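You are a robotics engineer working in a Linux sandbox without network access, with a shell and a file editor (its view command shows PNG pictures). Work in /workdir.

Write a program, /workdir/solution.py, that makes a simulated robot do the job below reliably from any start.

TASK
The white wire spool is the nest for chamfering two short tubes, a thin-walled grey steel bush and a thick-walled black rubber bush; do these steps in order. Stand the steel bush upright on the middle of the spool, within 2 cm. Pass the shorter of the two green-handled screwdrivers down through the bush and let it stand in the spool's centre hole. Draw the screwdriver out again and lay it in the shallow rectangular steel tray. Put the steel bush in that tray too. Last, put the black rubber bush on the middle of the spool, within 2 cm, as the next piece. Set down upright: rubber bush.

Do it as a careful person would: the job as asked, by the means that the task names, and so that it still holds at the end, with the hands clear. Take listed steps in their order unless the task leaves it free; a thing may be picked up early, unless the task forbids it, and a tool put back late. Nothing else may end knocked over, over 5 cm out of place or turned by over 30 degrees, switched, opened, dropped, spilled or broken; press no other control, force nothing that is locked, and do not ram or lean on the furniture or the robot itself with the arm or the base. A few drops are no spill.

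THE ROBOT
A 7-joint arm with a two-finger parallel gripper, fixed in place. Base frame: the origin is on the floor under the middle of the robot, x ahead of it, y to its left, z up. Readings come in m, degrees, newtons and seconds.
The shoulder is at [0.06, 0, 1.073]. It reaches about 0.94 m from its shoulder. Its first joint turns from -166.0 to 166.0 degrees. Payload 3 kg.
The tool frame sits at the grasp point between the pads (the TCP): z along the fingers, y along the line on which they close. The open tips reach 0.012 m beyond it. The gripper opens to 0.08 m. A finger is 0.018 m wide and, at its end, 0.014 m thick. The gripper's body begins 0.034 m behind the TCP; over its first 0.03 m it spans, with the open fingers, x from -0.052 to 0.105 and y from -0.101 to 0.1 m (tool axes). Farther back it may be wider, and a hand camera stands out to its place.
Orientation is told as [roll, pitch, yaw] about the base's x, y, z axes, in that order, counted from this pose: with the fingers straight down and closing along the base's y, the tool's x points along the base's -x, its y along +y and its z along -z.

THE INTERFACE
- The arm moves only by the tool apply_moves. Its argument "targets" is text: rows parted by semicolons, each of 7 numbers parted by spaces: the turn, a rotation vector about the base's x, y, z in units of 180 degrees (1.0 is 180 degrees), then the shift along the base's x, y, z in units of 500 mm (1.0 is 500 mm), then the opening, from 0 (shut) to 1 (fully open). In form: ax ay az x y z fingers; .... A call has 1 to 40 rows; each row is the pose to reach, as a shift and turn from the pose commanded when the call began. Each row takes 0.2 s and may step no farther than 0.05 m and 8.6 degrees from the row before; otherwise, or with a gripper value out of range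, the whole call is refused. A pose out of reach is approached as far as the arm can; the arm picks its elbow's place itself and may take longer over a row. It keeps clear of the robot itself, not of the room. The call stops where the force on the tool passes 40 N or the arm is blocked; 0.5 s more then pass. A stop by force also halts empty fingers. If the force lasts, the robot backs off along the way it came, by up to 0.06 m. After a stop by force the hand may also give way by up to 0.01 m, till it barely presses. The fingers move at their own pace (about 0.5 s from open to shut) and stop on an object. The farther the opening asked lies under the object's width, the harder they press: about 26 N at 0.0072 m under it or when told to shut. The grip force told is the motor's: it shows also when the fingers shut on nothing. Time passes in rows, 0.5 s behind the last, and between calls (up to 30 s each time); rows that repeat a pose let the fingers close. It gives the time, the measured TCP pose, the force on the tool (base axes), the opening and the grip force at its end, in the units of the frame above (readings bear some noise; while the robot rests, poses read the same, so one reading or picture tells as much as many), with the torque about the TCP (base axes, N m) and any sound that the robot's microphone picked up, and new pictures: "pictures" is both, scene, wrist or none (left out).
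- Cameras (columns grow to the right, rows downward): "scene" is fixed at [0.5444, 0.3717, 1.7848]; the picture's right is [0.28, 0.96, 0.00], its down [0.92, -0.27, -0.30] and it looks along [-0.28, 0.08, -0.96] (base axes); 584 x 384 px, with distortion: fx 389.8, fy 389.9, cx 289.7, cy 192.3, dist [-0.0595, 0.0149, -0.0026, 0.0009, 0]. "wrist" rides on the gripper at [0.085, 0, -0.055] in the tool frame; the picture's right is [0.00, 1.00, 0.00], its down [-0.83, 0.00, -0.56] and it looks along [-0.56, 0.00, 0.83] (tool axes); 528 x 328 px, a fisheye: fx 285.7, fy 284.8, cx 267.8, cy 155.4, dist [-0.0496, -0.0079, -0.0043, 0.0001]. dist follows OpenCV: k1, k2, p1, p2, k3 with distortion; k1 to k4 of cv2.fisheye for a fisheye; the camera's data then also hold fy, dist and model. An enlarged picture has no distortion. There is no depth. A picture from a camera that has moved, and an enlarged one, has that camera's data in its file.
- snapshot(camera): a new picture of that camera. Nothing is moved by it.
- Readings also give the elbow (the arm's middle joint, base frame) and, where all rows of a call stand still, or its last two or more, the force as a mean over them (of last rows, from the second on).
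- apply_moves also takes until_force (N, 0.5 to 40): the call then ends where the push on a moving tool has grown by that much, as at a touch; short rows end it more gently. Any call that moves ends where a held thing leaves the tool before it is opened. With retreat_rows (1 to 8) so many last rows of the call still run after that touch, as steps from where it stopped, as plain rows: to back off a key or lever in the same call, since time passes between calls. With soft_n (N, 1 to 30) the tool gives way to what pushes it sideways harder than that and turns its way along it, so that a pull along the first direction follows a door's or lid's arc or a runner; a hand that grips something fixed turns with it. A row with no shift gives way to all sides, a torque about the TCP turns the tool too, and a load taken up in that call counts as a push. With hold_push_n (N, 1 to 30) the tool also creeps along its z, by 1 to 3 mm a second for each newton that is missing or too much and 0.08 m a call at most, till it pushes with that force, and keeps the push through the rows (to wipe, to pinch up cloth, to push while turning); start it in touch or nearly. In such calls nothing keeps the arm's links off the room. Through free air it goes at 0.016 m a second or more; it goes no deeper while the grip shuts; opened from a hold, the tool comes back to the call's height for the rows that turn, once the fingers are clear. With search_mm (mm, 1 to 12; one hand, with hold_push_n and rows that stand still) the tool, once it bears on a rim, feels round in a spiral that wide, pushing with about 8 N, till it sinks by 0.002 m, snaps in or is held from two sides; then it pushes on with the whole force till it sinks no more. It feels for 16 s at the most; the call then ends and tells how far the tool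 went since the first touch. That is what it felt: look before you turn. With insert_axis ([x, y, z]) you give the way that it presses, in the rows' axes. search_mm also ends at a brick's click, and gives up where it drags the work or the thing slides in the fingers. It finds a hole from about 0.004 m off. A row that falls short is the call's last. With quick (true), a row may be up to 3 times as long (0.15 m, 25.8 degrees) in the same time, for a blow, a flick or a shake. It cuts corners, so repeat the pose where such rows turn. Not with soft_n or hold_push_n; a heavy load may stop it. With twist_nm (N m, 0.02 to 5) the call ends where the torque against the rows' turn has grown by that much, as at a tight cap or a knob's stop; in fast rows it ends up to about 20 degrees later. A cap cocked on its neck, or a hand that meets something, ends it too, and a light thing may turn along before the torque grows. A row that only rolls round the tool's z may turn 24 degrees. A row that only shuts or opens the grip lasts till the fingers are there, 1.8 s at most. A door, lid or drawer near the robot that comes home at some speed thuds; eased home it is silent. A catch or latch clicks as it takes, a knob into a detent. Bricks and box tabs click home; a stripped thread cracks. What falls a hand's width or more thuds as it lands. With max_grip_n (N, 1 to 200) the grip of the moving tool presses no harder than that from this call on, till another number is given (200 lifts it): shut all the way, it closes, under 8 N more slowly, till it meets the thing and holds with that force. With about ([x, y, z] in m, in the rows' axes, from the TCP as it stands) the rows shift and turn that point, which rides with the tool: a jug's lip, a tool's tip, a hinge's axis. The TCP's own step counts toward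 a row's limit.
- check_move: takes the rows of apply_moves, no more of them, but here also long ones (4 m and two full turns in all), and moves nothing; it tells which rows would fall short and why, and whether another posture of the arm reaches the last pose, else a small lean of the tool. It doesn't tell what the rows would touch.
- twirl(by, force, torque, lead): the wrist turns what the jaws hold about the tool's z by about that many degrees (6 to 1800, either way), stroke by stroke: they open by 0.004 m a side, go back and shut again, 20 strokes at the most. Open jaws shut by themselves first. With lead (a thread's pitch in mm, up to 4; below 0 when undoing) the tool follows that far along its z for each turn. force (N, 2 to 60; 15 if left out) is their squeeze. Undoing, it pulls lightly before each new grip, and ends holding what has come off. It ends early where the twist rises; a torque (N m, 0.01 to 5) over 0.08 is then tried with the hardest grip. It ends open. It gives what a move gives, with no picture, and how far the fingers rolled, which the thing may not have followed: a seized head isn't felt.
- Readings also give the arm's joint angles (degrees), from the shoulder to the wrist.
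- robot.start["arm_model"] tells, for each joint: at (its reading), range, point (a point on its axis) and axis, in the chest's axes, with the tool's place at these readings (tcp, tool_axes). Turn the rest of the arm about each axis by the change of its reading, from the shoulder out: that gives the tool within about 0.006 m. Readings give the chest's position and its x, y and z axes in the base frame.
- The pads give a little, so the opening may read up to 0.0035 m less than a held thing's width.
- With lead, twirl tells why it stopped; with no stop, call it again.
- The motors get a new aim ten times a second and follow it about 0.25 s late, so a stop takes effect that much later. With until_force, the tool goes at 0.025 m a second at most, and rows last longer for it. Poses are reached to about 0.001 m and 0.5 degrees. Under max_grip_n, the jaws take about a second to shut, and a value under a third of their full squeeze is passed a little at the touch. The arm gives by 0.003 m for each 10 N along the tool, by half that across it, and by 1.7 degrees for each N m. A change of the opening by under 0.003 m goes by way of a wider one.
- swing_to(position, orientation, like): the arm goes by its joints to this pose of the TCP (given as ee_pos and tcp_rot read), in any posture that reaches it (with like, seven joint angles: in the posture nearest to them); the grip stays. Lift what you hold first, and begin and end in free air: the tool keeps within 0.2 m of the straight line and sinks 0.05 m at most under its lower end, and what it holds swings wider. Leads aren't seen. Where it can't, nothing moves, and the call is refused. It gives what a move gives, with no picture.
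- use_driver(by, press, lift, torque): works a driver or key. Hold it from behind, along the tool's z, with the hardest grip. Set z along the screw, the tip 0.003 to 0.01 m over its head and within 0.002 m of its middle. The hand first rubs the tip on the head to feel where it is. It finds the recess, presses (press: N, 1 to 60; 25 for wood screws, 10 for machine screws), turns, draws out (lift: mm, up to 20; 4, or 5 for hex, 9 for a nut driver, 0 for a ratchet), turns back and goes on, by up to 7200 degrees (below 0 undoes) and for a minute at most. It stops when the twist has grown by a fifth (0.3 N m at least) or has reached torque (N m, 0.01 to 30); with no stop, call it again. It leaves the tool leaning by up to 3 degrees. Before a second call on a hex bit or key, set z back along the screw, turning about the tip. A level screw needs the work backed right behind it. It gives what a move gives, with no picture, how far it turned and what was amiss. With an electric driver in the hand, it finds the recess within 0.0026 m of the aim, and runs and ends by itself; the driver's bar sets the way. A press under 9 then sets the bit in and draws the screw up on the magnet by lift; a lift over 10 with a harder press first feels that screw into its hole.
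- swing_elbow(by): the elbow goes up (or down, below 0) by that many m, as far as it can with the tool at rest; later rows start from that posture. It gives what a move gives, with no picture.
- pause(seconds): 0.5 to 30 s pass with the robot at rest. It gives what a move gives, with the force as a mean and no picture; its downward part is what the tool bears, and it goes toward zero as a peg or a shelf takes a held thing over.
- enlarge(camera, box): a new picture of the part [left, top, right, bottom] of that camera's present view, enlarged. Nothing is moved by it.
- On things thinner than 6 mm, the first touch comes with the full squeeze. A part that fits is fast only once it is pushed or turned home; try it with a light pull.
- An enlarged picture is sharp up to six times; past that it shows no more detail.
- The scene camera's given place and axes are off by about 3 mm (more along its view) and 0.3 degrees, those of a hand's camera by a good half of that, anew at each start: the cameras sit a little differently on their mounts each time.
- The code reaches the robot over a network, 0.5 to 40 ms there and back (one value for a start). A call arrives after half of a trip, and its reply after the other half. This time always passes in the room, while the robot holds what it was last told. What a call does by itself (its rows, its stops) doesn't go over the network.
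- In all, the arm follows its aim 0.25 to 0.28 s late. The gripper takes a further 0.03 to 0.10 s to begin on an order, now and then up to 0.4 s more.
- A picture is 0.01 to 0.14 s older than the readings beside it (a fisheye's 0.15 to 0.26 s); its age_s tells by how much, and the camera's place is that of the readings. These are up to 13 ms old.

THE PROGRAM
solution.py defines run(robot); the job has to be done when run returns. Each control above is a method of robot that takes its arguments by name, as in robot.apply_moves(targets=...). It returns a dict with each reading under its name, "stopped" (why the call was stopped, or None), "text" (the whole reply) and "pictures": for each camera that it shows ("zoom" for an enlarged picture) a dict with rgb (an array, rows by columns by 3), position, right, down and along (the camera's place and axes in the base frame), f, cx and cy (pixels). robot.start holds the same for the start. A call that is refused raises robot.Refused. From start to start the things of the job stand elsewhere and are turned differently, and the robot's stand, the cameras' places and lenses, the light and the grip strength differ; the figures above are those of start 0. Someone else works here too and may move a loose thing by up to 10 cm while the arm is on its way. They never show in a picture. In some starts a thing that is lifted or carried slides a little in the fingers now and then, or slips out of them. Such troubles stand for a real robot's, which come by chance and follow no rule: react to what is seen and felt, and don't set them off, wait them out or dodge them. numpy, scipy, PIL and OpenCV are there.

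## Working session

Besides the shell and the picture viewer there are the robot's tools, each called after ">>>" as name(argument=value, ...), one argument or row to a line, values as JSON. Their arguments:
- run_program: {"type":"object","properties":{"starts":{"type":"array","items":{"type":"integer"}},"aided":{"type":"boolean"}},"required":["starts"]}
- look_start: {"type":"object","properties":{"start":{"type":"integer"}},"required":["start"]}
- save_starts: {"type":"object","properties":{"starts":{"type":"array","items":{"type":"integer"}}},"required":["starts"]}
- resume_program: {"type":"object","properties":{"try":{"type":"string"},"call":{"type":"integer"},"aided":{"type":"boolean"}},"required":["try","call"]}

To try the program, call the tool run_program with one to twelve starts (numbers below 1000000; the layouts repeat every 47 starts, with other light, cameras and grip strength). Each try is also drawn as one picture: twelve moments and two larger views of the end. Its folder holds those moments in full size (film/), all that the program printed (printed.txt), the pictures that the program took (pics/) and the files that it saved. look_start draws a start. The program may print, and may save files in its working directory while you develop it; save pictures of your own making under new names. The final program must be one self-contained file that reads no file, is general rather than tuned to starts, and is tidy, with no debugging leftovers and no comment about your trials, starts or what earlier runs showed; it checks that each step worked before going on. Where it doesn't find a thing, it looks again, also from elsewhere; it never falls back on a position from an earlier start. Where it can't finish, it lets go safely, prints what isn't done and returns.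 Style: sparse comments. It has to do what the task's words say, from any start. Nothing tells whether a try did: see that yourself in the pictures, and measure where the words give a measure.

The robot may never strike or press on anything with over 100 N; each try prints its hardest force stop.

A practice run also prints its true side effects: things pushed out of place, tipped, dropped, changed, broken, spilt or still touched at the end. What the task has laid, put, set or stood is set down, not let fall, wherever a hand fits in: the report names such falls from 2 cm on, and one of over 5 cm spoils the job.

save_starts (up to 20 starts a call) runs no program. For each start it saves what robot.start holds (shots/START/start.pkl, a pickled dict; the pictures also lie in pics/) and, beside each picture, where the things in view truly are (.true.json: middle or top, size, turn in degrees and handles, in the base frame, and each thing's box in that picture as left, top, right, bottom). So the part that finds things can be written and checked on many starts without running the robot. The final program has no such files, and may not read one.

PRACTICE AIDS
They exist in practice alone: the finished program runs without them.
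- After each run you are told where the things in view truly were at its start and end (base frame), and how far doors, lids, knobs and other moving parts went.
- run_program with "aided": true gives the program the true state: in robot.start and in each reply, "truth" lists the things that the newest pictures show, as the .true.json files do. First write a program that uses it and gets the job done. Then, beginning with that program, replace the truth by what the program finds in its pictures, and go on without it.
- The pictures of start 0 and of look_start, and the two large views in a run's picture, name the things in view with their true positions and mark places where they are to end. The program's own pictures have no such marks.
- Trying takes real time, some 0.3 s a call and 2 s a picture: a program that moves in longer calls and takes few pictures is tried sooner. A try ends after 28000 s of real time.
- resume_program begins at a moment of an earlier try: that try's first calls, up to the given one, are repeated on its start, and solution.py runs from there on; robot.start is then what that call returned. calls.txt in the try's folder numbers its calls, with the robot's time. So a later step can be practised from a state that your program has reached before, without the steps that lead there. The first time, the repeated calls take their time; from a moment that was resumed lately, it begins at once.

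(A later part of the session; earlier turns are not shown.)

View /workdir/pics/a.png

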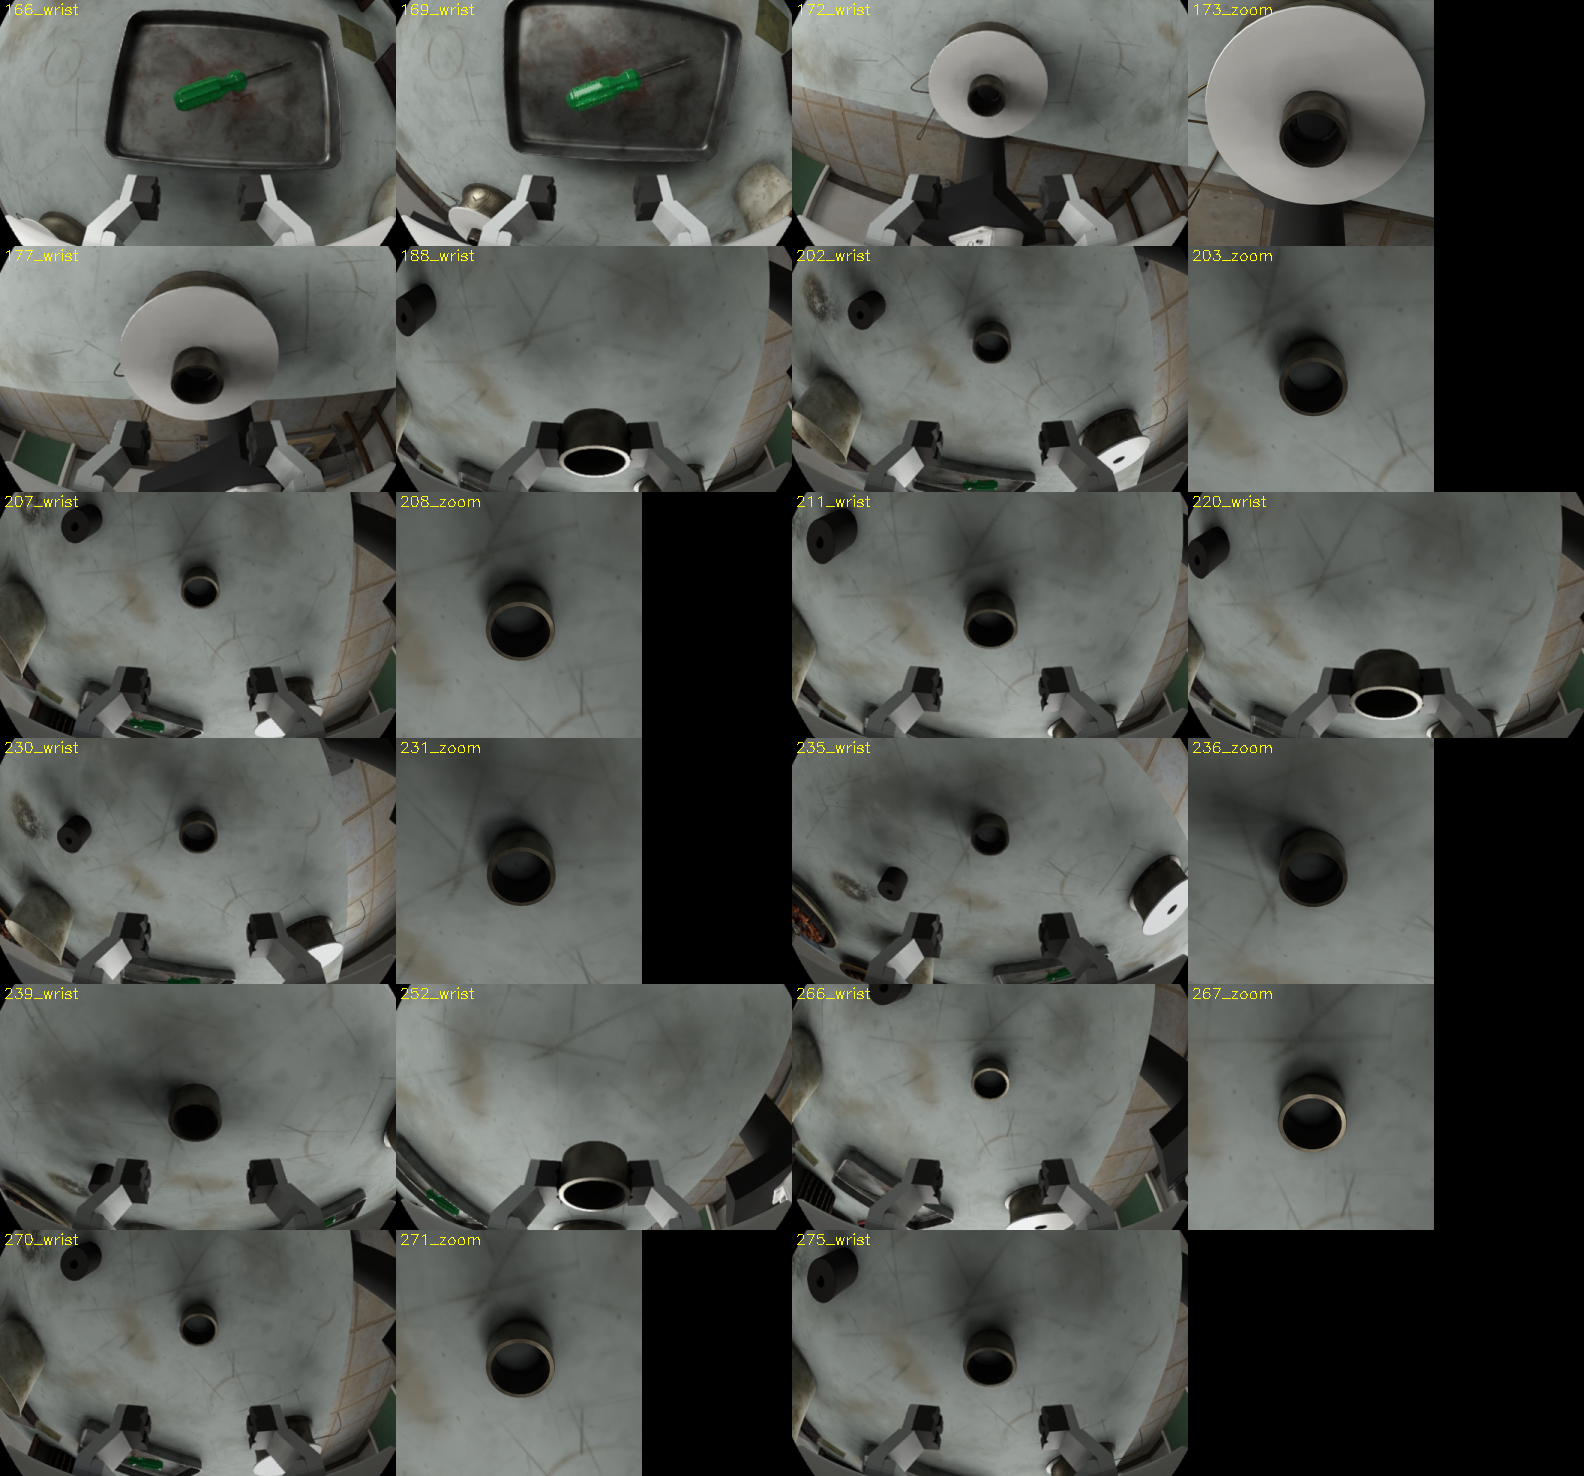

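```bash
cd /workdir && ls && wc -l src/*.py && cat src/d_job.py
```

```text
args.txt
base.py
build.sh
chk.py
cs.pkl
dev.py
hv.py
kin.py
lastrub.py
lg.sh
lib.py
logv.py
mont.py
old
pics
runs
sh.py
shots
sl2.py
sl3.py
sl4.py
sl5.py
slips.py
solution.py
src
start0
stood.py
summ.py
summ.txt
t1.py
t10.py
t11.py
t12.py
t13.py
t14.py
t15.py
t16.py
t17.py
t18.py
t19.py
t2.py
t20.pkl
t20.py
t21.py
t22.py
t23.py
t24.py
t25.py
t26.py
t27.py
t28.py
t29.py
t3.py
t30.pkl
t30.py
t31.pkl
t31.py
t32.pkl
t32.py
t33.py
t34.py
t35.py
t4.py
t40.py
t41.py
t42.py
t43.py
t44.py
t45.py
t46.py
t47.py
t48.py
t49.py
t5.py
t6.py
t7.py
t8.py
t9.py
tr.py
um.py
   162 src/a_head.py
   189 src/b_arm.py
   118 src/c2_driver.py
   288 src/c3_map.py
   418 src/c_vision.py
   697 src/d_job.py
    15 src/t_ends.py
    80 src/t_log.py
    62 src/t_slip.py
    59 src/t_truth.py
  2088 total


CLUTTER_TOP, TRAVEL_HEIGHT, SWING_HEIGHT = BENCH + 0.16, SPOOL_TOP + 0.015, BENCH + 0.30
WORST_COST, MOST_SETTLING = 14.0, 26
# Degrees by which the screwdriver is taken to have sagged in the fingers, attempt by attempt.
SAG_GUESSES = (0, 6, 12)


def stacked(poses):
    return np.array([pose.p for pose in poses]), np.array([pose.R for pose in poses])


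def nearest(poses, pose):
    return min(poses, key=lambda other: np.linalg.norm(other.p - pose.p) + 0.1 * np.linalg.norm(other.R - pose.R))


class Planner:
    """Picks hand poses that are in reach and clear of things, and takes the arm to them."""

    def __init__(self, arm, eyes):
        self.arm, self.eyes, self.things, self.map = arm, eyes, eyes.things, eyes.map
        self.blocked = []

    def solids(self, points, skip=None):
        """For each thing on the bench: its name, the points' level distance from it, and its top."""
        for name, thing in self.things.items():
            if name in (skip, self.arm.held):
                continue
            if name == 'spool':
                yield name, level_distance(points, thing.centre) - SPOOL_RADIUS, SPOOL_TOP
            elif name == 'tray':
                yield name, np.abs(tray_distance(thing, points) + 0.004) - 0.004, TRAY_RIM
            elif name == 'driver':
                centres, radii = body_spheres(name, thing)
                gaps = level_distance(points[..., None, :], centres[::2]) - radii[::2]
                yield name, gaps.min(-1), (centres[:, 2] + radii).max()
            else:
                tube = BUSHES[name]
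                yield name, level_distance(points, thing.centre) - tube.outer - 0.002, thing.centre[2] + tube.outer
        yield 'clutter', self.map.read(self.map.to_tall, points), CLUTTER_TOP

    def gaps(self, poses, shape, skip=None):
        """For each thing, how near the shape comes to it at each pose of the hand."""
        p, R = stacked(poses)
        points = p[:, None] + shape @ R.transpose(0, 2, 1)
        for name, distance, top in self.solids(points, skip):
            above = points[..., 2] - top
            gap = np.where((distance > 0) & (above > 0), np.hypot(distance, above), np.maximum(distance, above))
            yield name, gap.min(1)

    def crowding(self, poses, name, width):
        """Cost of the hand's nearness to things, seen or felt before, while it takes or leaves the named one."""
        p, R = stacked(poses)
        cost = 1000 * np.maximum(0, BENCH + 0.008 - p[:, 2] - (R[:, 2] @ HAND_POINTS.T).min(1))
        for pose in self.blocked:
            cost += 5 * ((level_distance(p, pose.p) < 0.015) & (np.linalg.norm(R - pose.R, axis=(1, 2)) < 0.2))
        for shape, near in ((finger_points(width), 0.012), (HAND_POINTS, 0.03)):
            for other, gap in self.gaps(poses, shape, name):
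                cost += 1.5 * np.clip(1 - gap / near, 0, 1.3) ** 2
                cost += np.clip(-100 * gap, 0, 4) if other == 'clutter' else 2500 * np.maximum(0, 0.001 - gap)
        return cost

    def snagging(self, poses, name):
        """Cost of the fingers' closing on the loose wire."""
        p, R = stacked(poses)
        closing = unit(R[:, :, 1] * [1, 1, 0])
        x, y = (np.abs(way @ self.eyes.strands.T - np.sum(way * p, 1)[:, None])
                for way in (np.cross(UP, closing), closing))
        half = OPEN_WIDTH[name] / 2
        depth = np.minimum((0.02 - x) / 0.01, np.minimum(y - half + 0.014, half + 0.01 - y) / 0.005)
        return 7 * np.minimum(1, depth.max(1, initial=0))

    def hindrance(self, poses, name):
        return self.crowding(poses, name, OPEN_WIDTH[name]) + self.snagging(poses, name)

    def rate(self, poses, name, width=None):
        joints, cost = self.arm.kinematics.solve(poses + [raised(pose, 0.09) for pose in poses])
        n, width = len(poses), OPEN_WIDTH[name] if width is None else width
        return joints[:n], np.maximum(cost[:n], cost[n:]) + self.crowding(poses, name, width)

    def best_drag(self, name, grasps):
        """The slide over its floor after which the thing is easiest to take, and the cost of both."""
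        thing = self.things[name]
        shifts = np.vstack([length * heading(np.arange(0, 360, 20)) for length in (0.03, 0.06, 0.09)])
        centres, radii = body_spheres(name, thing)
        ways = centres + shifts[:, None, None] * np.linspace(0, 1, 7)[:, None, None]
        cost = 15 * np.linalg.norm(shifts, axis=1)
        for distance in [self.map.inward(ways) - 0.03] + [distance for _, distance, _ in self.solids(ways, name)]:
            room = (distance - radii).min(2)
            cost += 1000 * np.maximum(0, np.minimum(room[:, :1], 0.005) - room).max(1)
        if not upright(thing):
            cost += (1 if name == 'driver' else 4) * np.linalg.norm(np.cross(unit(shifts), thing.axis), axis=1)
        for i, shift in enumerate(shifts):
            cost[i] += self.hindrance([shifted(pose, shift) for pose in grasps], name).min() if cost[i] < 8 else np.inf
        return shifts[np.argmin(cost)], cost.min()

    def ranked(self, joints, cost):
        order = np.argsort(cost + 0.25 * np.abs(joints - self.arm.joints).sum(1))
        order = [i for i in order if cost[i] < WORST_COST]
        if not order:
            raise Setback('no hand pose is both in reach and clear')
        return order

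    def hand_shape(self):
        arm = self.arm
        load = [thing_hull(arm.held, arm.in_hand, 0.0)[::3]] if arm.held else []
        return np.vstack([HAND_POINTS, finger_points(max(arm.width, arm.opening)), *load])

    def route(self, goal, joints):
        """Poses along a straight way in joint space, raised until the hand and its load clear everything."""
        arm = self.arm
        start = arm.aim
        n = int(max(np.degrees(np.abs(joints - arm.joints).max()) / 4, np.linalg.norm(goal.p - start.p) / 0.022)) + 2
        if n <= 8:
            p, R = stacked([start] + between(start, goal, 0.02, 4))
        else:
            p, R = arm.kinematics.forward(np.linspace(arm.joints, joints, n))[:2]
            p += np.linspace(start.p - p[0], goal.p - p[-1], n)
            R[0], R[-1] = start.R, goal.R
        steps = np.arange(len(p))
        if arm.held:
            inward = np.clip(0.09 - self.map.inward(p), 0, 0.02 * np.minimum(steps, steps[::-1]))
            p += inward[:, None] * self.map.edge.axis
        offsets = self.hand_shape() @ R.transpose(0, 2, 1)
        tops = np.full(offsets.shape[:2], TRAVEL_HEIGHT if level_distance(p, start.p).max() > 0.03 else BENCH + 0.015)
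        for _, distance, top in self.solids(p[:, None] + offsets):
            tops = np.where(distance < 0.025, np.maximum(tops, top + 0.018), tops)
        needed = (tops - offsets[..., 2]).max(1)
        heights = (needed - 0.012 * np.maximum(0, np.abs(steps - steps[:, None]) - 1)).max(1)
        p[:, 2] = np.maximum(heights, np.linspace(start.p[2], goal.p[2], len(p)))
        corners = [start, *map(Pose, p, R), goal]
        return [pose for a, b in zip(corners, corners[1:]) if not (np.allclose(a.p, b.p) and np.allclose(a.R, b.R))
                for pose in between(a, b, 0.035)] or [goal]

    def reach(self, poses, joints, order, above=0.0):
        """Bring the hand `above` the first pose that the arm can get to, and return that pose."""
        arm = self.arm
        for i in order[:8] + order[8:40:4]:
            goal = raised(poses[i], above)
            way = self.route(goal, joints[i])
            if arm.can_follow(way + between(goal, poses[i])):
                arm.go(way)
                return poses[i]
        arm.rise(max(0, SWING_HEIGHT - arm.aim.p[2]))
        for i in order[:8]:
            goal = raised(poses[i], above)
            high = Pose(at_height(goal.p, max(goal.p[2], SWING_HEIGHT)), goal.R)
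            if arm.swing(high, joints[i]) and arm.can_follow(between(high, poses[i])):
                arm.move(goal)
                return poses[i]
        raise Setback('the arm found no way there')

    def face(self, name, target, distance, near=None, dislike=None):
        """Point the hand camera at the target, in a posture close to `near`; `dislike` rates sights and tool axes."""
        arm, poses, sights = self.arm, [], []
        for side in (-0.45, 0.45) if arm.held == 'driver' and name != 'tray' else (0,):
            ray = unit(CAMERA_ALONG + [0, side, 0] - 0.1 * CAMERA_DOWN)
            for R in (hand_axes(azimuth, tilt) for tilt in (0, 12, 24, 35, 45) for azimuth in range(0, 360, 15)):
                poses.append(Pose(target - R @ (CAMERA_PLACE + distance * ray), R))
                sights.append(R @ ray)
        sights = np.array(sights)
        joints, cost = arm.kinematics.solve(poses)
        cost = 0.5 * cost + np.abs(joints - (arm.joints if near is None else near)).sum(1)
        for other, gap in self.gaps(poses, self.hand_shape()):
            cost += np.maximum(0, 0.025 - gap) * (150 if other == 'clutter' else 1500)
        if target[2] < SPOOL_TOP and 'spool' in self.things:
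            passing = target + sights * (SPOOL_TOP - target[2]) / sights[:, 2:]
            cost += 150 * np.maximum(0, SPOOL_RADIUS + 0.025 - level_distance(passing, self.things['spool'].centre))
        if arm.held:
            cost += 40 * np.maximum(0, 0.06 - self.map.inward(stacked(poses)[0]))
        if dislike:
            cost += dislike(sights, stacked(poses)[1])
        self.reach(poses, joints, [i for i in np.argsort(cost) if np.isfinite(cost[i])])

    def park(self, side):
        """Draw the hand back from over the bench, to one side."""
        arm = self.arm
        azimuth = bearing(self.map.edge.axis) + side * 55
        poses = [Pose(arm.kinematics.shoulder + 0.34 * heading(azimuth) + 0.03 * UP, hand_axes(azimuth + turn, 0))
                 for turn in range(0, 360, 45)]
        joints, cost = arm.kinematics.solve(poses)
        self.reach(poses, joints, self.ranked(joints, cost))


def other_sight(sight):
    return lambda sights, _axes: 60 * np.maximum(0, sights @ sight - 0.86)


def other_side(earlier):
    return lambda _sights, axes: sum(15 * np.maximum(0, axes[:, :, 1] @ R[:, 1] + 0.1) for R in earlier)


def from_above(sights, _axes):
    return 200 * (1 + sights[:, 2])


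def finger_reach(R, width):
    """How far the fingers' lowest corner lies under the TCP."""
    return -(finger_points(width) @ R[2]).min()


def standing_tilt(axis):
    """The hand's tilt at which an axis in the hand points straight up."""
    return np.degrees(np.arctan2(axis[0], -axis[2]))


def lying_tilt(axis):
    return standing_tilt(axis) % 180 - 90


def tilt_range(floor):
    return (-68, 68) if floor == SPOOL_TOP else (-25, 45)


def can_stand(name, in_hand, floor):
    low, high = tilt_range(floor)
    return name in BUSHES and low - MOST_SETTLING < standing_tilt(in_hand.axis) < high + MOST_SETTLING


def settling_cost(name, axis):
    """Cost of letting a thing go with its axis like this; a bush is laid on its side only to be turned over."""
    pitch = np.degrees(np.arctan2(axis[2], np.hypot(*axis[:2])))
    if name == 'driver':
        return 0.25 * min(abs(pitch), 90 + pitch)
    if pitch > 90 - MOST_SETTLING:
        return 0.1 * (90 - pitch)
    return 4 + 0.1 * abs(pitch) if abs(pitch) < MOST_SETTLING else np.inf


def half_height(name, axis):
    if name == 'driver':
        return GRIP_RADIUS
    return abs(axis[2]) * BUSHES[name].height / 2 + np.hypot(*axis[:2]) * BUSHES[name].outer


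def resting_pose(name, in_hand, spot, floor, azimuth):
    """The hand's pose as the held thing, standing or lying as the grip allows, meets the floor at the spot."""
    standing = can_stand(name, in_hand, floor)
    tilt = standing_tilt(in_hand.axis) if standing else lying_tilt(in_hand.axis)
    R = hand_axes(azimuth, np.clip(tilt, *tilt_range(floor)))
    axis = R @ in_hand.axis
    if name == 'driver':
        spot = spot - axis * (BUTT + TIP) / 2
    elif standing:
        spot = spot + axis * (BUSHES[name].height + BUSHES[name].outer * np.hypot(*axis[:2])) / 2
    return Pose(at_height(spot, floor + half_height(name, axis)) - R @ in_hand.centre, R)


def grasps(name, thing, floor):
    """Ways to take the thing, in groups that leave it sitting alike in the hand, each with its own cost."""
    width = OPEN_WIDTH[name]
    if name in BUSHES and upright(thing):
        for tilt in (0, 12, 24, 35, 45, -15, -25):
            axes = [hand_axes(azimuth, tilt) for azimuth in range(0, 360, 15)]
            z = floor + finger_reach(axes[0], width) + (0.005 if name == 'rubber' else 0.003)
            yield [Pose(at_height(thing.centre, z), R) for R in axes], np.full(len(axes), abs(tilt) / 60)
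        return
    radius = GRIP_RADIUS if name == 'driver' else BUSHES[name].outer
    leans = np.array([0, 20, 25, 30, 35, 40, 45, -20, -45] if name == 'driver' else [0, 35, 45, -25])
    level = unit(np.cross(thing.axis, UP + 1e-4))
    sides = heading(np.arange(0, 360, 10))[:, :2] @ [level, np.cross(thing.axis, level)]
    for lean in np.radians([*leans, *leans + 180]):
        poses, bias = [], []
        overhang = max(0, 0.012 * abs(np.cos(lean)) + 0.009 * abs(np.sin(lean)) + 0.0025 - radius)
        for y in sides:
            normal = np.cross(thing.axis, y)
            R = np.column_stack([np.cos(lean) * thing.axis - np.sin(lean) * normal, y,
                                 np.sin(lean) * thing.axis + np.cos(lean) * normal])
            if abs(y[2]) < 0.2 and R[2, 2] < -0.38:
                p = thing.centre - overhang * normal * np.sign(np.cos(lean))
                poses.append(Pose(at_height(p, max(p[2], floor + finger_reach(R, width) + 0.002)), R))
                bias.append(max(0, 22 * abs(y[2]) - 0.8) * (0.3 if upright(thing) else 1))
        if poses:
            yield poses, np.array(bias)


class Job:
    """Works out from what it sees which step is due, and does it."""

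    def __init__(self, robot):
        self.arm = Arm(robot)
        self.eyes = Eyes(robot, self.arm)
        self.plan = Planner(self.arm, self.eyes)
        self.things = self.eyes.things
        self.set_down, self.fresh = set(), set()
        self.driver_stood = False
        self.failures = self.detours = self.drags = 0
< truncated lines 380-487 >
...          bias.append(max(0, 1 - rim / 0.035) + 2 * max(0, 1 - apart / 0.065))
        return poses, np.array(bias)

    def on_bench(self, name, in_hand):
        """Clear places on the bench, from which the thing is easily taken up again."""
        bench, near = self.eyes.map, self.things[name].centre if self.arm.held is None else self.arm.pose.p
        spots = at_height(near, BENCH) + box_points((-0.28, 0.28), (-0.28, 0.28), (0, 0), 0.04)[::2]
        ways = heading(np.arange(0, 360, 30))
        spots, ways = np.repeat(spots, len(ways), 0), np.tile(ways, (len(spots), 1))
        body = spots[:, None] + ways[:, None] * np.linspace(-0.06, 0.06, 5)[:, None] * (name == 'driver')
        room = np.minimum(bench.inward(body) - 0.02, bench.read(bench.to_used, body) + 0.015)
        for other, distance, _ in self.plan.solids(body, name):
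            room = np.minimum(room, tray_distance(self.things['tray'], body) if other == 'tray' else distance)
        outward = unit((spots - self.arm.kinematics.shoulder) * [1, 1, 0])
        bias = 40 * np.maximum(0, 0.07 - room.min(1)) + 3 * level_distance(spots, near)
        bias += np.abs(np.sum(ways * outward, 1) - 0.4)
        bias += 8 * np.maximum(0, WIRE_REACH - 0.08 - level_distance(spots, self.things['spool'].centre))
        chosen = [i for i in np.argsort(bias)[:60] if room[i].min() > 0.03]
        if not chosen:
            return [], 0.0
        places = list(zip(spots[chosen], bearing(ways[chosen])))
        tilt, turn = 40 if name == 'driver' else 0, 180 if in_hand.axis[0] < 0 else 0
        later = [Pose(spot + 0.018 * UP, hand_axes(azimuth, tilt)) for spot, azimuth in places]
        poses = [resting_pose(name, in_hand, spot, BENCH, azimuth + turn) for spot, azimuth in places]
        return poses, bias[chosen] + self.plan.rate(later, name)[1]

    def rate_places(self, name, in_hand, placings):
        poses, bias = placings(name, in_hand)
        if not poses:
            return poses, None, np.array([np.inf])
        joints, cost = self.plan.rate(poses, name)
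        return poses, joints, cost + bias + settling_cost(name, poses[0].R @ in_hand.axis)

    # Handling

    def rate_grasps(self, name, placings):
        thing, poses, bias = self.things[name], [], []
        floor = floor_under(self.things, thing.centre)
        for group, cost in grasps(name, thing, floor if thing.centre[2] > floor else BENCH):
            poses += group
            bias += [*cost + self.rate_places(name, to_tool(group[0], thing), placings)[2].min()]
        joints, cost = self.plan.rate(poses, name)
        return poses, joints, cost + bias + self.plan.snagging(poses, name), min(bias)

    def choose_grasps(self, name, placings):
        """Grasps fit for the place, or, where those are all awkward, for setting the thing on the bench first."""
        poses, joints, cost, best = self.rate_grasps(name, placings)
        if cost.min() < min(best + 4.5 + 2 * self.detours, WORST_COST):
            return poses, joints, cost
        return self.rate_grasps(name, self.on_bench)[:3]

    def drag_clear(self, name, grasps):
        """Where other things hinder every grasp, slide the thing into the open under the shut fingertips."""
        arm, plan, (centre, axis) = self.arm, self.plan, self.things[name]
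        hindrance = plan.hindrance(grasps, name).min()
        if hindrance < 5 or self.on_the_spool(name):
            return False
        shift, later = plan.best_drag(name, grasps[::len(grasps) // 60 + 1])
        top = centre + half_height(name, axis) * UP
        axes = [(hand_axes(azimuth, tilt), back) for tilt, back in ((0, 0), (0, 0.007), (12, 0), (24, 0))
                for azimuth in range(0, 360, 15)]
        presses = [Pose(top - R @ [back, 0, 0.012], R) for R, back in axes]
        joints, cost = plan.rate(presses, name, 0.0)
        cost = np.maximum(cost, plan.rate([shifted(pose, shift) for pose in presses], name, 0.0)[1])
        if later + cost.min() / 2 + self.drags > hindrance or cost.min() > WORST_COST:
            return False
        self.drags, arm.opening = self.drags + 1, 0.0
        press = plan.reach(presses, joints, plan.ranked(joints, cost + np.repeat([0, 1, 1.5, 3], 24)), 0.04)
        arm.settle(raised(press, 0.04))
        if arm.lower(press.p[2] - 0.008, press.p[2] + 0.008) and arm.pose.p[2] < press.p[2] + 0.009:
            arm.drag(shift)
        else:
            plan.blocked.append(press)
        arm.rise(0.04, 0.005)
        return True

    def line_up(self, name, placings):
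        """Bring the open hand over the thing as it now lies, and return the pose in which to take it."""
        arm, plan, eyes = self.arm, self.plan, self.eyes
        unseen = 0
        for _ in range(8):
            arm.opening, eyes.strands = OPEN_WIDTH[name], NO_POINTS
            _, joints, cost = self.choose_grasps(name, placings)
            eyes.note_wire(name, self.look(name, joints[np.argmin(cost + 0.25 * np.abs(joints - arm.joints).sum(1))]))
            if np.any(level_distance(eyes.strands, self.things[name].centre) < 0.045):
                plan.face(name, self.things[name].centre, 0.17, dislike=from_above)
                eyes.note_wire(name, eyes.shoot())
            poses, joints, cost = self.choose_grasps(name, placings)
            if self.drag_clear(name, [poses[i] for i in np.flatnonzero(np.isfinite(cost))] or poses):
                continue
            grasp = plan.reach(poses, joints, plan.ranked(joints, cost), 0.05)
            before = self.things[name]
            if eyes.find(name, eyes.shoot(), before.centre, 0.03):
                shift = (self.things[name].centre - before.centre) * [1, 1, 0]
                if np.linalg.norm(shift) < 0.007 and self.things[name].axis @ before.axis > 0.97:
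                    return shifted(grasp, shift)
            self.things[name], unseen = before, unseen + 1
            if unseen > 2:
                return grasp
        raise Setback(f'the {NAMES[name]} could not be got at')

    def pick(self, name, placings):
        arm = self.arm
        self.set_down.discard(name)
        grasp = self.line_up(name, placings)
        arm.settle(raised(grasp, 0.05))
        if arm.lower(grasp.p[2], grasp.p[2] + 0.004, 4.0) and arm.pose.p[2] > grasp.p[2] + 0.003:
            self.plan.blocked.append(grasp)
            raise Setback(f'the hand met something above the {NAMES[name]}')
        arm.grip(name, self.things[name])
        self.fresh.discard(name)
        if name == 'driver' and upright(self.things[name]):
            arm.rise(0.12, 0.006)
            self.eyes.check_grip(self.eyes.shoot())
        else:
            arm.rise(0.04, 0.01)

    def carry(self, placings, above):
        arm = self.arm
        poses, joints, cost = self.rate_places(arm.held, arm.in_hand, placings)
        if not poses:
            raise Setback(f'there is no place for the {NAMES[arm.held]}')
        return self.plan.reach(poses, joints, self.plan.ranked(joints, cost), above)

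    def let_go(self):
        arm = self.arm
        name = arm.held
        arm.rise(0.0007)
        self.things[name] = to_room(arm.pose, arm.in_hand)
        arm.open(OPEN_WIDTH[name])
        self.failures = 0

    def put(self, placings, target):
        arm, eyes = self.arm, self.eyes
        name = arm.held
        for attempt in range(2):
            place = self.carry(placings, 0.05)
            view = eyes.shoot()
            eyes.check_grip(view)
            if target is None or eyes.still_there(target, view) or attempt:
                break
            self.look(target)
        place = nearest(placings(name, arm.in_hand)[0] or [place], place)
        arm.settle(raised(place, 0.04))
        if not arm.lower(place.p[2] - 0.012, place.p[2] + 0.014, 6.0 if name == 'driver' else 3.0):
            raise Setback(f'nothing bore the {NAMES[name]} where it was to be set down')
        if arm.pose.p[2] > place.p[2] + (0.016 if target else 0.035):
            raise Setback(f'the {NAMES[name]} met something on its way down')
        self.let_go()
        self.set_down.add(name)
        arm.rise(0.06)
        self.look(name)

    def feel_through(self, place):
        """Lower the screwdriver, feeling round for the bore where its handle catches; True once it is down."""
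        arm, z = self.arm, place.p[2]
        touched = arm.lower(z - 0.012, z + 0.082)
        for turn in (0, 60, -60, 120, -120, 180):
            if not (touched and z + 0.011 < arm.pose.p[2] < z + 0.03):
                break
            arm.rise(0.004)
            arm.settle(Pose(at_height(place.p + 0.003 * heading(bearing(place.R[:, 0]) + turn), arm.aim.p[2]), place.R))
            touched = arm.lower(z - 0.012, z + 0.082)
        return touched and arm.pose.p[2] < z + 0.011

    def stand_driver(self):
        """Pass the held screwdriver through the bush; let go of it only once it is felt and seen to be in."""
        arm, eyes = self.arm, self.eyes
        place = self.carry(self.in_hole, 0.10)
        eyes.check_grip(eyes.shoot())
        sag = Rotation.from_euler('y', -SAG_GUESSES[self.failures], degrees=True)
        sagged = Thing(arm.in_hand.centre, sag.apply(arm.in_hand.axis))
        place = nearest(self.in_hole('driver', sagged)[0] or [place], place)
        arm.settle(raised(place, 0.09))
        if not self.feel_through(place) or (eyes.collar(eyes.shoot()) or COLLAR) > COLLAR - 0.01:
            arm.move(raised(place, 0.10), 0.006)
            raise Setback('the screwdriver did not go through the bush into the hole')
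        arm.in_hand = sagged
        self.let_go()
        arm.move(shifted(arm.aim, -0.055 * arm.aim.R[:, 2]), 0.01)
        arm.wait(2.0)
        seen = eyes.find('driver', eyes.shoot(), self.things['driver'].centre, 0.03)
        if not (seen and upright(self.things['driver'])):
            self.look('driver')
        self.driver_stood = upright(self.things['driver']) and self.on_the_spool('driver')

    # What is done and what is due

    def on_the_spool(self, name):
        centre = self.things[name].centre
        return name != self.arm.held and centre[2] > SPOOL_TOP and floor_under(self.things, centre) == SPOOL_TOP

    def nested(self, name, within):
        thing = self.things[name]
        return (name in self.set_down and self.on_the_spool(name) and top_up(thing)
                and level_distance(thing.centre, self.things['spool'].centre) < within)

    def stowed(self, name):
        centres, _ = body_spheres(name, self.things[name])
        return (name in self.set_down and (name == 'driver' or top_up(self.things[name]))
                and tray_distance(self.things['tray'], centres).max() < 0 and centres[:, 2].max() < TRAY_RIM)

    def steps_left(self):
        steel_nested = self.driver_stood or self.nested('steel', 0.006)
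        steps = [(steel_nested, 'steel', self.on_spool, 'spool', 'stand the steel bush on the spool'),
                 (self.driver_stood, 'driver', self.in_hole, 'spool', 'stand the screwdriver in the spool'),
                 (self.stowed('driver'), 'driver', self.in_tray, 'tray', 'lay the screwdriver in the tray'),
                 (self.stowed('steel'), 'steel', self.in_tray, 'tray', 'put the steel bush in the tray'),
                 (self.nested('rubber', 0.010), 'rubber', self.on_spool, 'spool', 'stand the rubber bush on the spool')]
        return [Step(*step) for done, *step in steps if not done]

    def advance(self, step):
        """Take the next action toward the step."""
        arm = self.arm
        in_the_way = [name for name in LOOSE
                      if step.placings == self.on_spool and name != step.name and self.on_the_spool(name)]
        if arm.held and (arm.held != step.name or in_the_way or self.failures >= len(SAG_GUESSES)
                         or self.rate_places(arm.held, arm.in_hand, step.placings)[2].min() >= WORST_COST):
            self.detours += 1
            self.put(self.on_bench, None)
        elif step.target not in self.fresh:
            self.look('steel' if step.placings == self.in_hole else step.target)
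            self.fresh.add(step.target)
        elif in_the_way:
            self.pick(in_the_way[0], self.on_bench)
        elif not arm.held:
            self.pick(step.name, step.placings)
        elif step.placings == self.in_hole:
            self.stand_driver()
        else:
            self.put(step.placings, step.target)

    def recover(self, trouble):
        arm = self.arm
        print(f'{trouble}; trying again')
        self.failures += 1
        self.fresh.clear()
        if isinstance(trouble, Slip):
            centre, axis = self.eyes.releases[trouble.name] = trouble.release
            axis = heading(bearing(axis)) if trouble.name == 'driver' else axis
            self.things[trouble.name] = Thing(at_height(centre, floor_under(self.things, centre) + 0.012), axis)
            self.eyes.glimpse, self.failures = None, 0
        if arm.aim.p[2] < SWING_HEIGHT:
            arm.follow(between(arm.aim, raised(arm.aim, 0.05), 0.01))
        if isinstance(trouble, Slip):
            arm.open(OPEN_WIDTH[trouble.name])
            self.look(trouble.name)
            if self.on_the_spool('steel'):
                self.look('steel')

    def work(self):
        self.survey()
        trouble, gauged, reviewed = None, False, False
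        for _ in range(90):
            try:
                if trouble:
                    last, trouble = trouble, None
                    self.recover(last)
                if not gauged:
                    gauged = True
                    self.gauge()
                steps = self.steps_left()
                if steps:
                    reviewed = False
                    self.advance(steps[0])
                elif reviewed:
                    return
                else:
                    for name in ('tray', 'driver', 'steel'):
                        self.look(name)
                    reviewed = True
            except (Setback, self.arm.robot.Refused) as error:
                if self.failures > 9:
                    raise Lost(error) from error
                trouble = error

    def leave(self):
        """Set down whatever is still held, and lift the hand clear."""
        arm = self.arm
        troubles = Setback, Lost, arm.robot.Refused
        if arm.held:
            with suppress(*troubles):
                self.put(self.on_bench, None)
        if arm.held:
            with suppress(*troubles):
                arm.lower(BENCH, BENCH + 0.04)
        with suppress(*troubles):
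            arm.open(max(arm.width, 0.05))
            arm.follow(between(arm.aim, raised(arm.aim, 0.10), 0.02))


def run(robot):
    job = Job(robot)
    try:
        job.work()
    except Exception as error:
        print(f'Giving up: {error}.')
    job.leave()
    if len(job.things) < len(NAMES):
        print('Not done: the job could not be begun.')
    else:
        for step in job.steps_left():
            print(f'Not done: {step.words}.')
```

```bash
cd /workdir && cat runs/033_start355/printed.txt | head -40; ls runs/033_start355 | head; ls runs/033_start355/pics | wc -l; head -60 runs/033_start355/calls.txt | cut -c1-200
```

```text
Not done: put the steel bush in the tray.
Not done: stand the rubber bush on the spool.
calls.txt
film
film.png
pics
printed.txt
solution.py
576
1 3.3 s enlarge
2 3.5 s enlarge
3 4.0 s check_move
4 7.1 s apply_moves
5 7.2 s snapshot
6 8.7 s check_move
7 14.0 s apply_moves
8 15.2 s apply_moves
9 15.2 s snapshot
10 16.4 s check_move
11 21.7 s apply_moves
12 26.3 s apply_moves
13 26.3 s snapshot
14 26.8 s check_move
15 30.4 s apply_moves
16 30.4 s snapshot
17 30.9 s check_move
18 34.5 s apply_moves
19 34.5 s snapshot
20 35.0 s check_move
21 38.5 s apply_moves
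22 38.5 s snapshot
23 39.1 s check_move
24 41.6 s apply_moves
25 41.6 s snapshot
26 42.1 s check_move
27 44.4 s apply_moves
28 44.4 s snapshot
29 45.0 s check_move
30 48.5 s apply_moves
31 48.5 s snapshot
32 49.0 s check_move
33 51.7 s apply_moves
34 51.7 s snapshot
35 52.4 s check_move
36 55.5 s apply_moves
37 55.5 s snapshot
38 56.0 s check_move
39 58.8 s apply_moves
40 58.8 s snapshot
41 59.0 s check_move
42 64.4 s apply_moves
43 65.9 s apply_moves
44 65.9 s snapshot
45 66.2 s check_move
46 71.5 s apply_moves
47 74.9 s apply_moves
48 74.9 s snapshot
49 75.7 s check_move
50 78.5 s apply_moves
51 78.5 s snapshot
52 78.5 s enlarge
53 79.5 s check_move
54 80.9 s apply_moves
55 80.9 s snapshot
56 82.1 s apply_moves
57 83.1 s apply_moves
58 85.6 s apply_moves
59 86.7 s apply_moves
60 88.3 s apply_moves
```

```bash
cd /workdir && sed -n 268,392p src/d_job.py
```

```text
                                 np.sin(lean) * thing.axis + np.cos(lean) * normal])
            if abs(y[2]) < 0.2 and R[2, 2] < -0.38:
                p = thing.centre - overhang * normal * np.sign(np.cos(lean))
                poses.append(Pose(at_height(p, max(p[2], floor + finger_reach(R, width) + 0.002)), R))
                bias.append(max(0, 22 * abs(y[2]) - 0.8) * (0.3 if upright(thing) else 1))
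        if poses:
            yield poses, np.array(bias)


class Job:
    """Works out from what it sees which step is due, and does it."""

    def __init__(self, robot):
        self.arm = Arm(robot)
        self.eyes = Eyes(robot, self.arm)
        self.plan = Planner(self.arm, self.eyes)
        self.things = self.eyes.things
        self.set_down, self.fresh = set(), set()
        self.driver_stood = False
        self.failures = self.detours = self.drags = 0

    # Finding things

    def search(self, names):
        """Look all over the bench: with the scene camera while the arm keeps aside, then with the hand camera."""
        eyes, plan = self.eyes, self.plan
        first = np.sign(np.cross(eyes.map.edge.axis, self.arm.pose.p - self.arm.kinematics.shoulder)[2]) or 1
        for side in (first, -first):
            with suppress(Setback):
                plan.park(side)
            view = eyes.shoot('scene')
            names = eyes.survey(view, names)
            eyes.map.add(view, self.things)
            if not names:
                return
        along = np.cross(UP, eyes.map.edge.axis)
        sweep = [(u, 0.1) for u in np.linspace(0.62, -0.62, 6)] + [(u, 0.33) for u in np.linspace(-0.38, 0.38, 4)]
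        for u, v in sweep:
            target = eyes.map.edge.centre + u * along + v * eyes.map.edge.axis
            with suppress(Setback):
                plan.face(None, target, 0.32)
            view = eyes.shoot()
            names = [name for name in names if not eyes.find(name, view, target, 0.22)]
            if not names:
                return
        raise Lost(' and '.join(f'the {NAMES[name]}' for name in names) + ' could not be found')

    def survey(self):
        eyes = self.eyes
        missing = eyes.survey(eyes.first_view, list(NAMES))
        hidden = eyes.map.add(eyes.first_view, self.things)
        self.arm.come_round_mast()
        if missing or hidden > 0.004:
            self.search(missing)

    def look(self, name, near=None, dislike=None):
        """Find the thing afresh with the hand camera, from elsewhere too if need be; return the view that shows it."""
        eyes, misses = self.eyes, 0
        for _ in range(12):
            target = self.things[name].centre
            self.plan.face(name, target, 0.30 if name == 'tray' or misses % 3 == 2 else 0.19, near, dislike)
            view = eyes.shoot()
            on_spool = name != 'spool' and level_distance(target, self.things['spool'].centre) < SPOOL_RADIUS
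            if on_spool and eyes.find('spool', view, target, 0.15):
                self.fresh.add('spool')
            if eyes.find(name, view, self.things[name].centre, 0.3 if misses % 3 == 2 else 0.16):
                if level_distance(self.things[name].centre, target) < 0.035:
                    self.fresh.add(name)
                    eyes.releases.pop(name, None)
                    return view
                dislike = None
                continue
            dislike, near, misses = other_sight(unit(target - view.eye)), None, misses + 1
            if misses % 3 == 0:
                if self.arm.held:
                    self.put(self.on_bench, None)
                self.search([name])
        raise Lost(f'the {NAMES[name]} could not be made out')

    def gauge(self):
        """Look at the spool from three sides, to learn how the hand camera sits."""
        for _ in range(2):
            sightings = []
            for _ in range(3):
                view = self.look('spool', dislike=other_side([R for _, _, R in sightings]))
                sightings.append((self.things['spool'].centre, view, self.arm.pose.R))
            centre = self.eyes.learn_mount(sightings)
            if centre is not None:
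                self.things['spool'] = Thing(at_height(centre, SPOOL_TOP), UP)
                return

    # Where a held thing may go: hand poses, and a cost for each

    def on_spool(self, name, in_hand):
        if not can_stand(name, in_hand, SPOOL_TOP):
            return [], 0.0
        middle = self.things['spool'].centre
        return [resting_pose(name, in_hand, middle, SPOOL_TOP, azimuth) for azimuth in range(0, 360, 15)], 0.0

    def in_hole(self, _name, in_hand):
        tilt = standing_tilt(-in_hand.axis)
        if not -80 < tilt < -15:
            return [], 0.0
        tip = at_height(self.things['steel'].centre, BENCH)
        axes = [hand_axes(azimuth, tilt) for azimuth in range(0, 360, 10)]
        return [Pose(tip - R @ (in_hand.centre + TIP * in_hand.axis), R) for R in axes], min(abs(tilt + 51) / 12, 2)

    def in_tray(self, name, in_hand):
        tray, poses, bias = self.things['tray'], [], []
        others = np.vstack([body_spheres(other, self.things[other])[0] for other in LOOSE if other != name])
        if name == 'driver':
            turns = np.array([0, 25, 50, 130, 155, 180, 205, 230, 310, 335])
            spots = [(u, v) for u in (-0.025, 0, 0.025) for v in (-0.025, 0, 0.025)]
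        elif can_stand(name, in_hand, TRAY_FLOOR):
            turns = np.arange(0, 360, 45)
            spots = [(u, v) for u in np.linspace(-0.072, 0.072, 5) for v in (-0.037, 0, 0.037)]
        else:
            return [], 0.0
        for u, v in spots:
            spot = tray.centre + u * tray.axis + v * np.cross(UP, tray.axis)
            for azimuth in bearing(tray.axis) + turns:
                pose = resting_pose(name, in_hand, spot, TRAY_FLOOR, azimuth)
                centres, radii = body_spheres(name, to_room(pose, in_hand))
                rim = -(tray_distance(tray, centres) + radii).max()
                apart = level_distance(centres[:, None], others).min()
```

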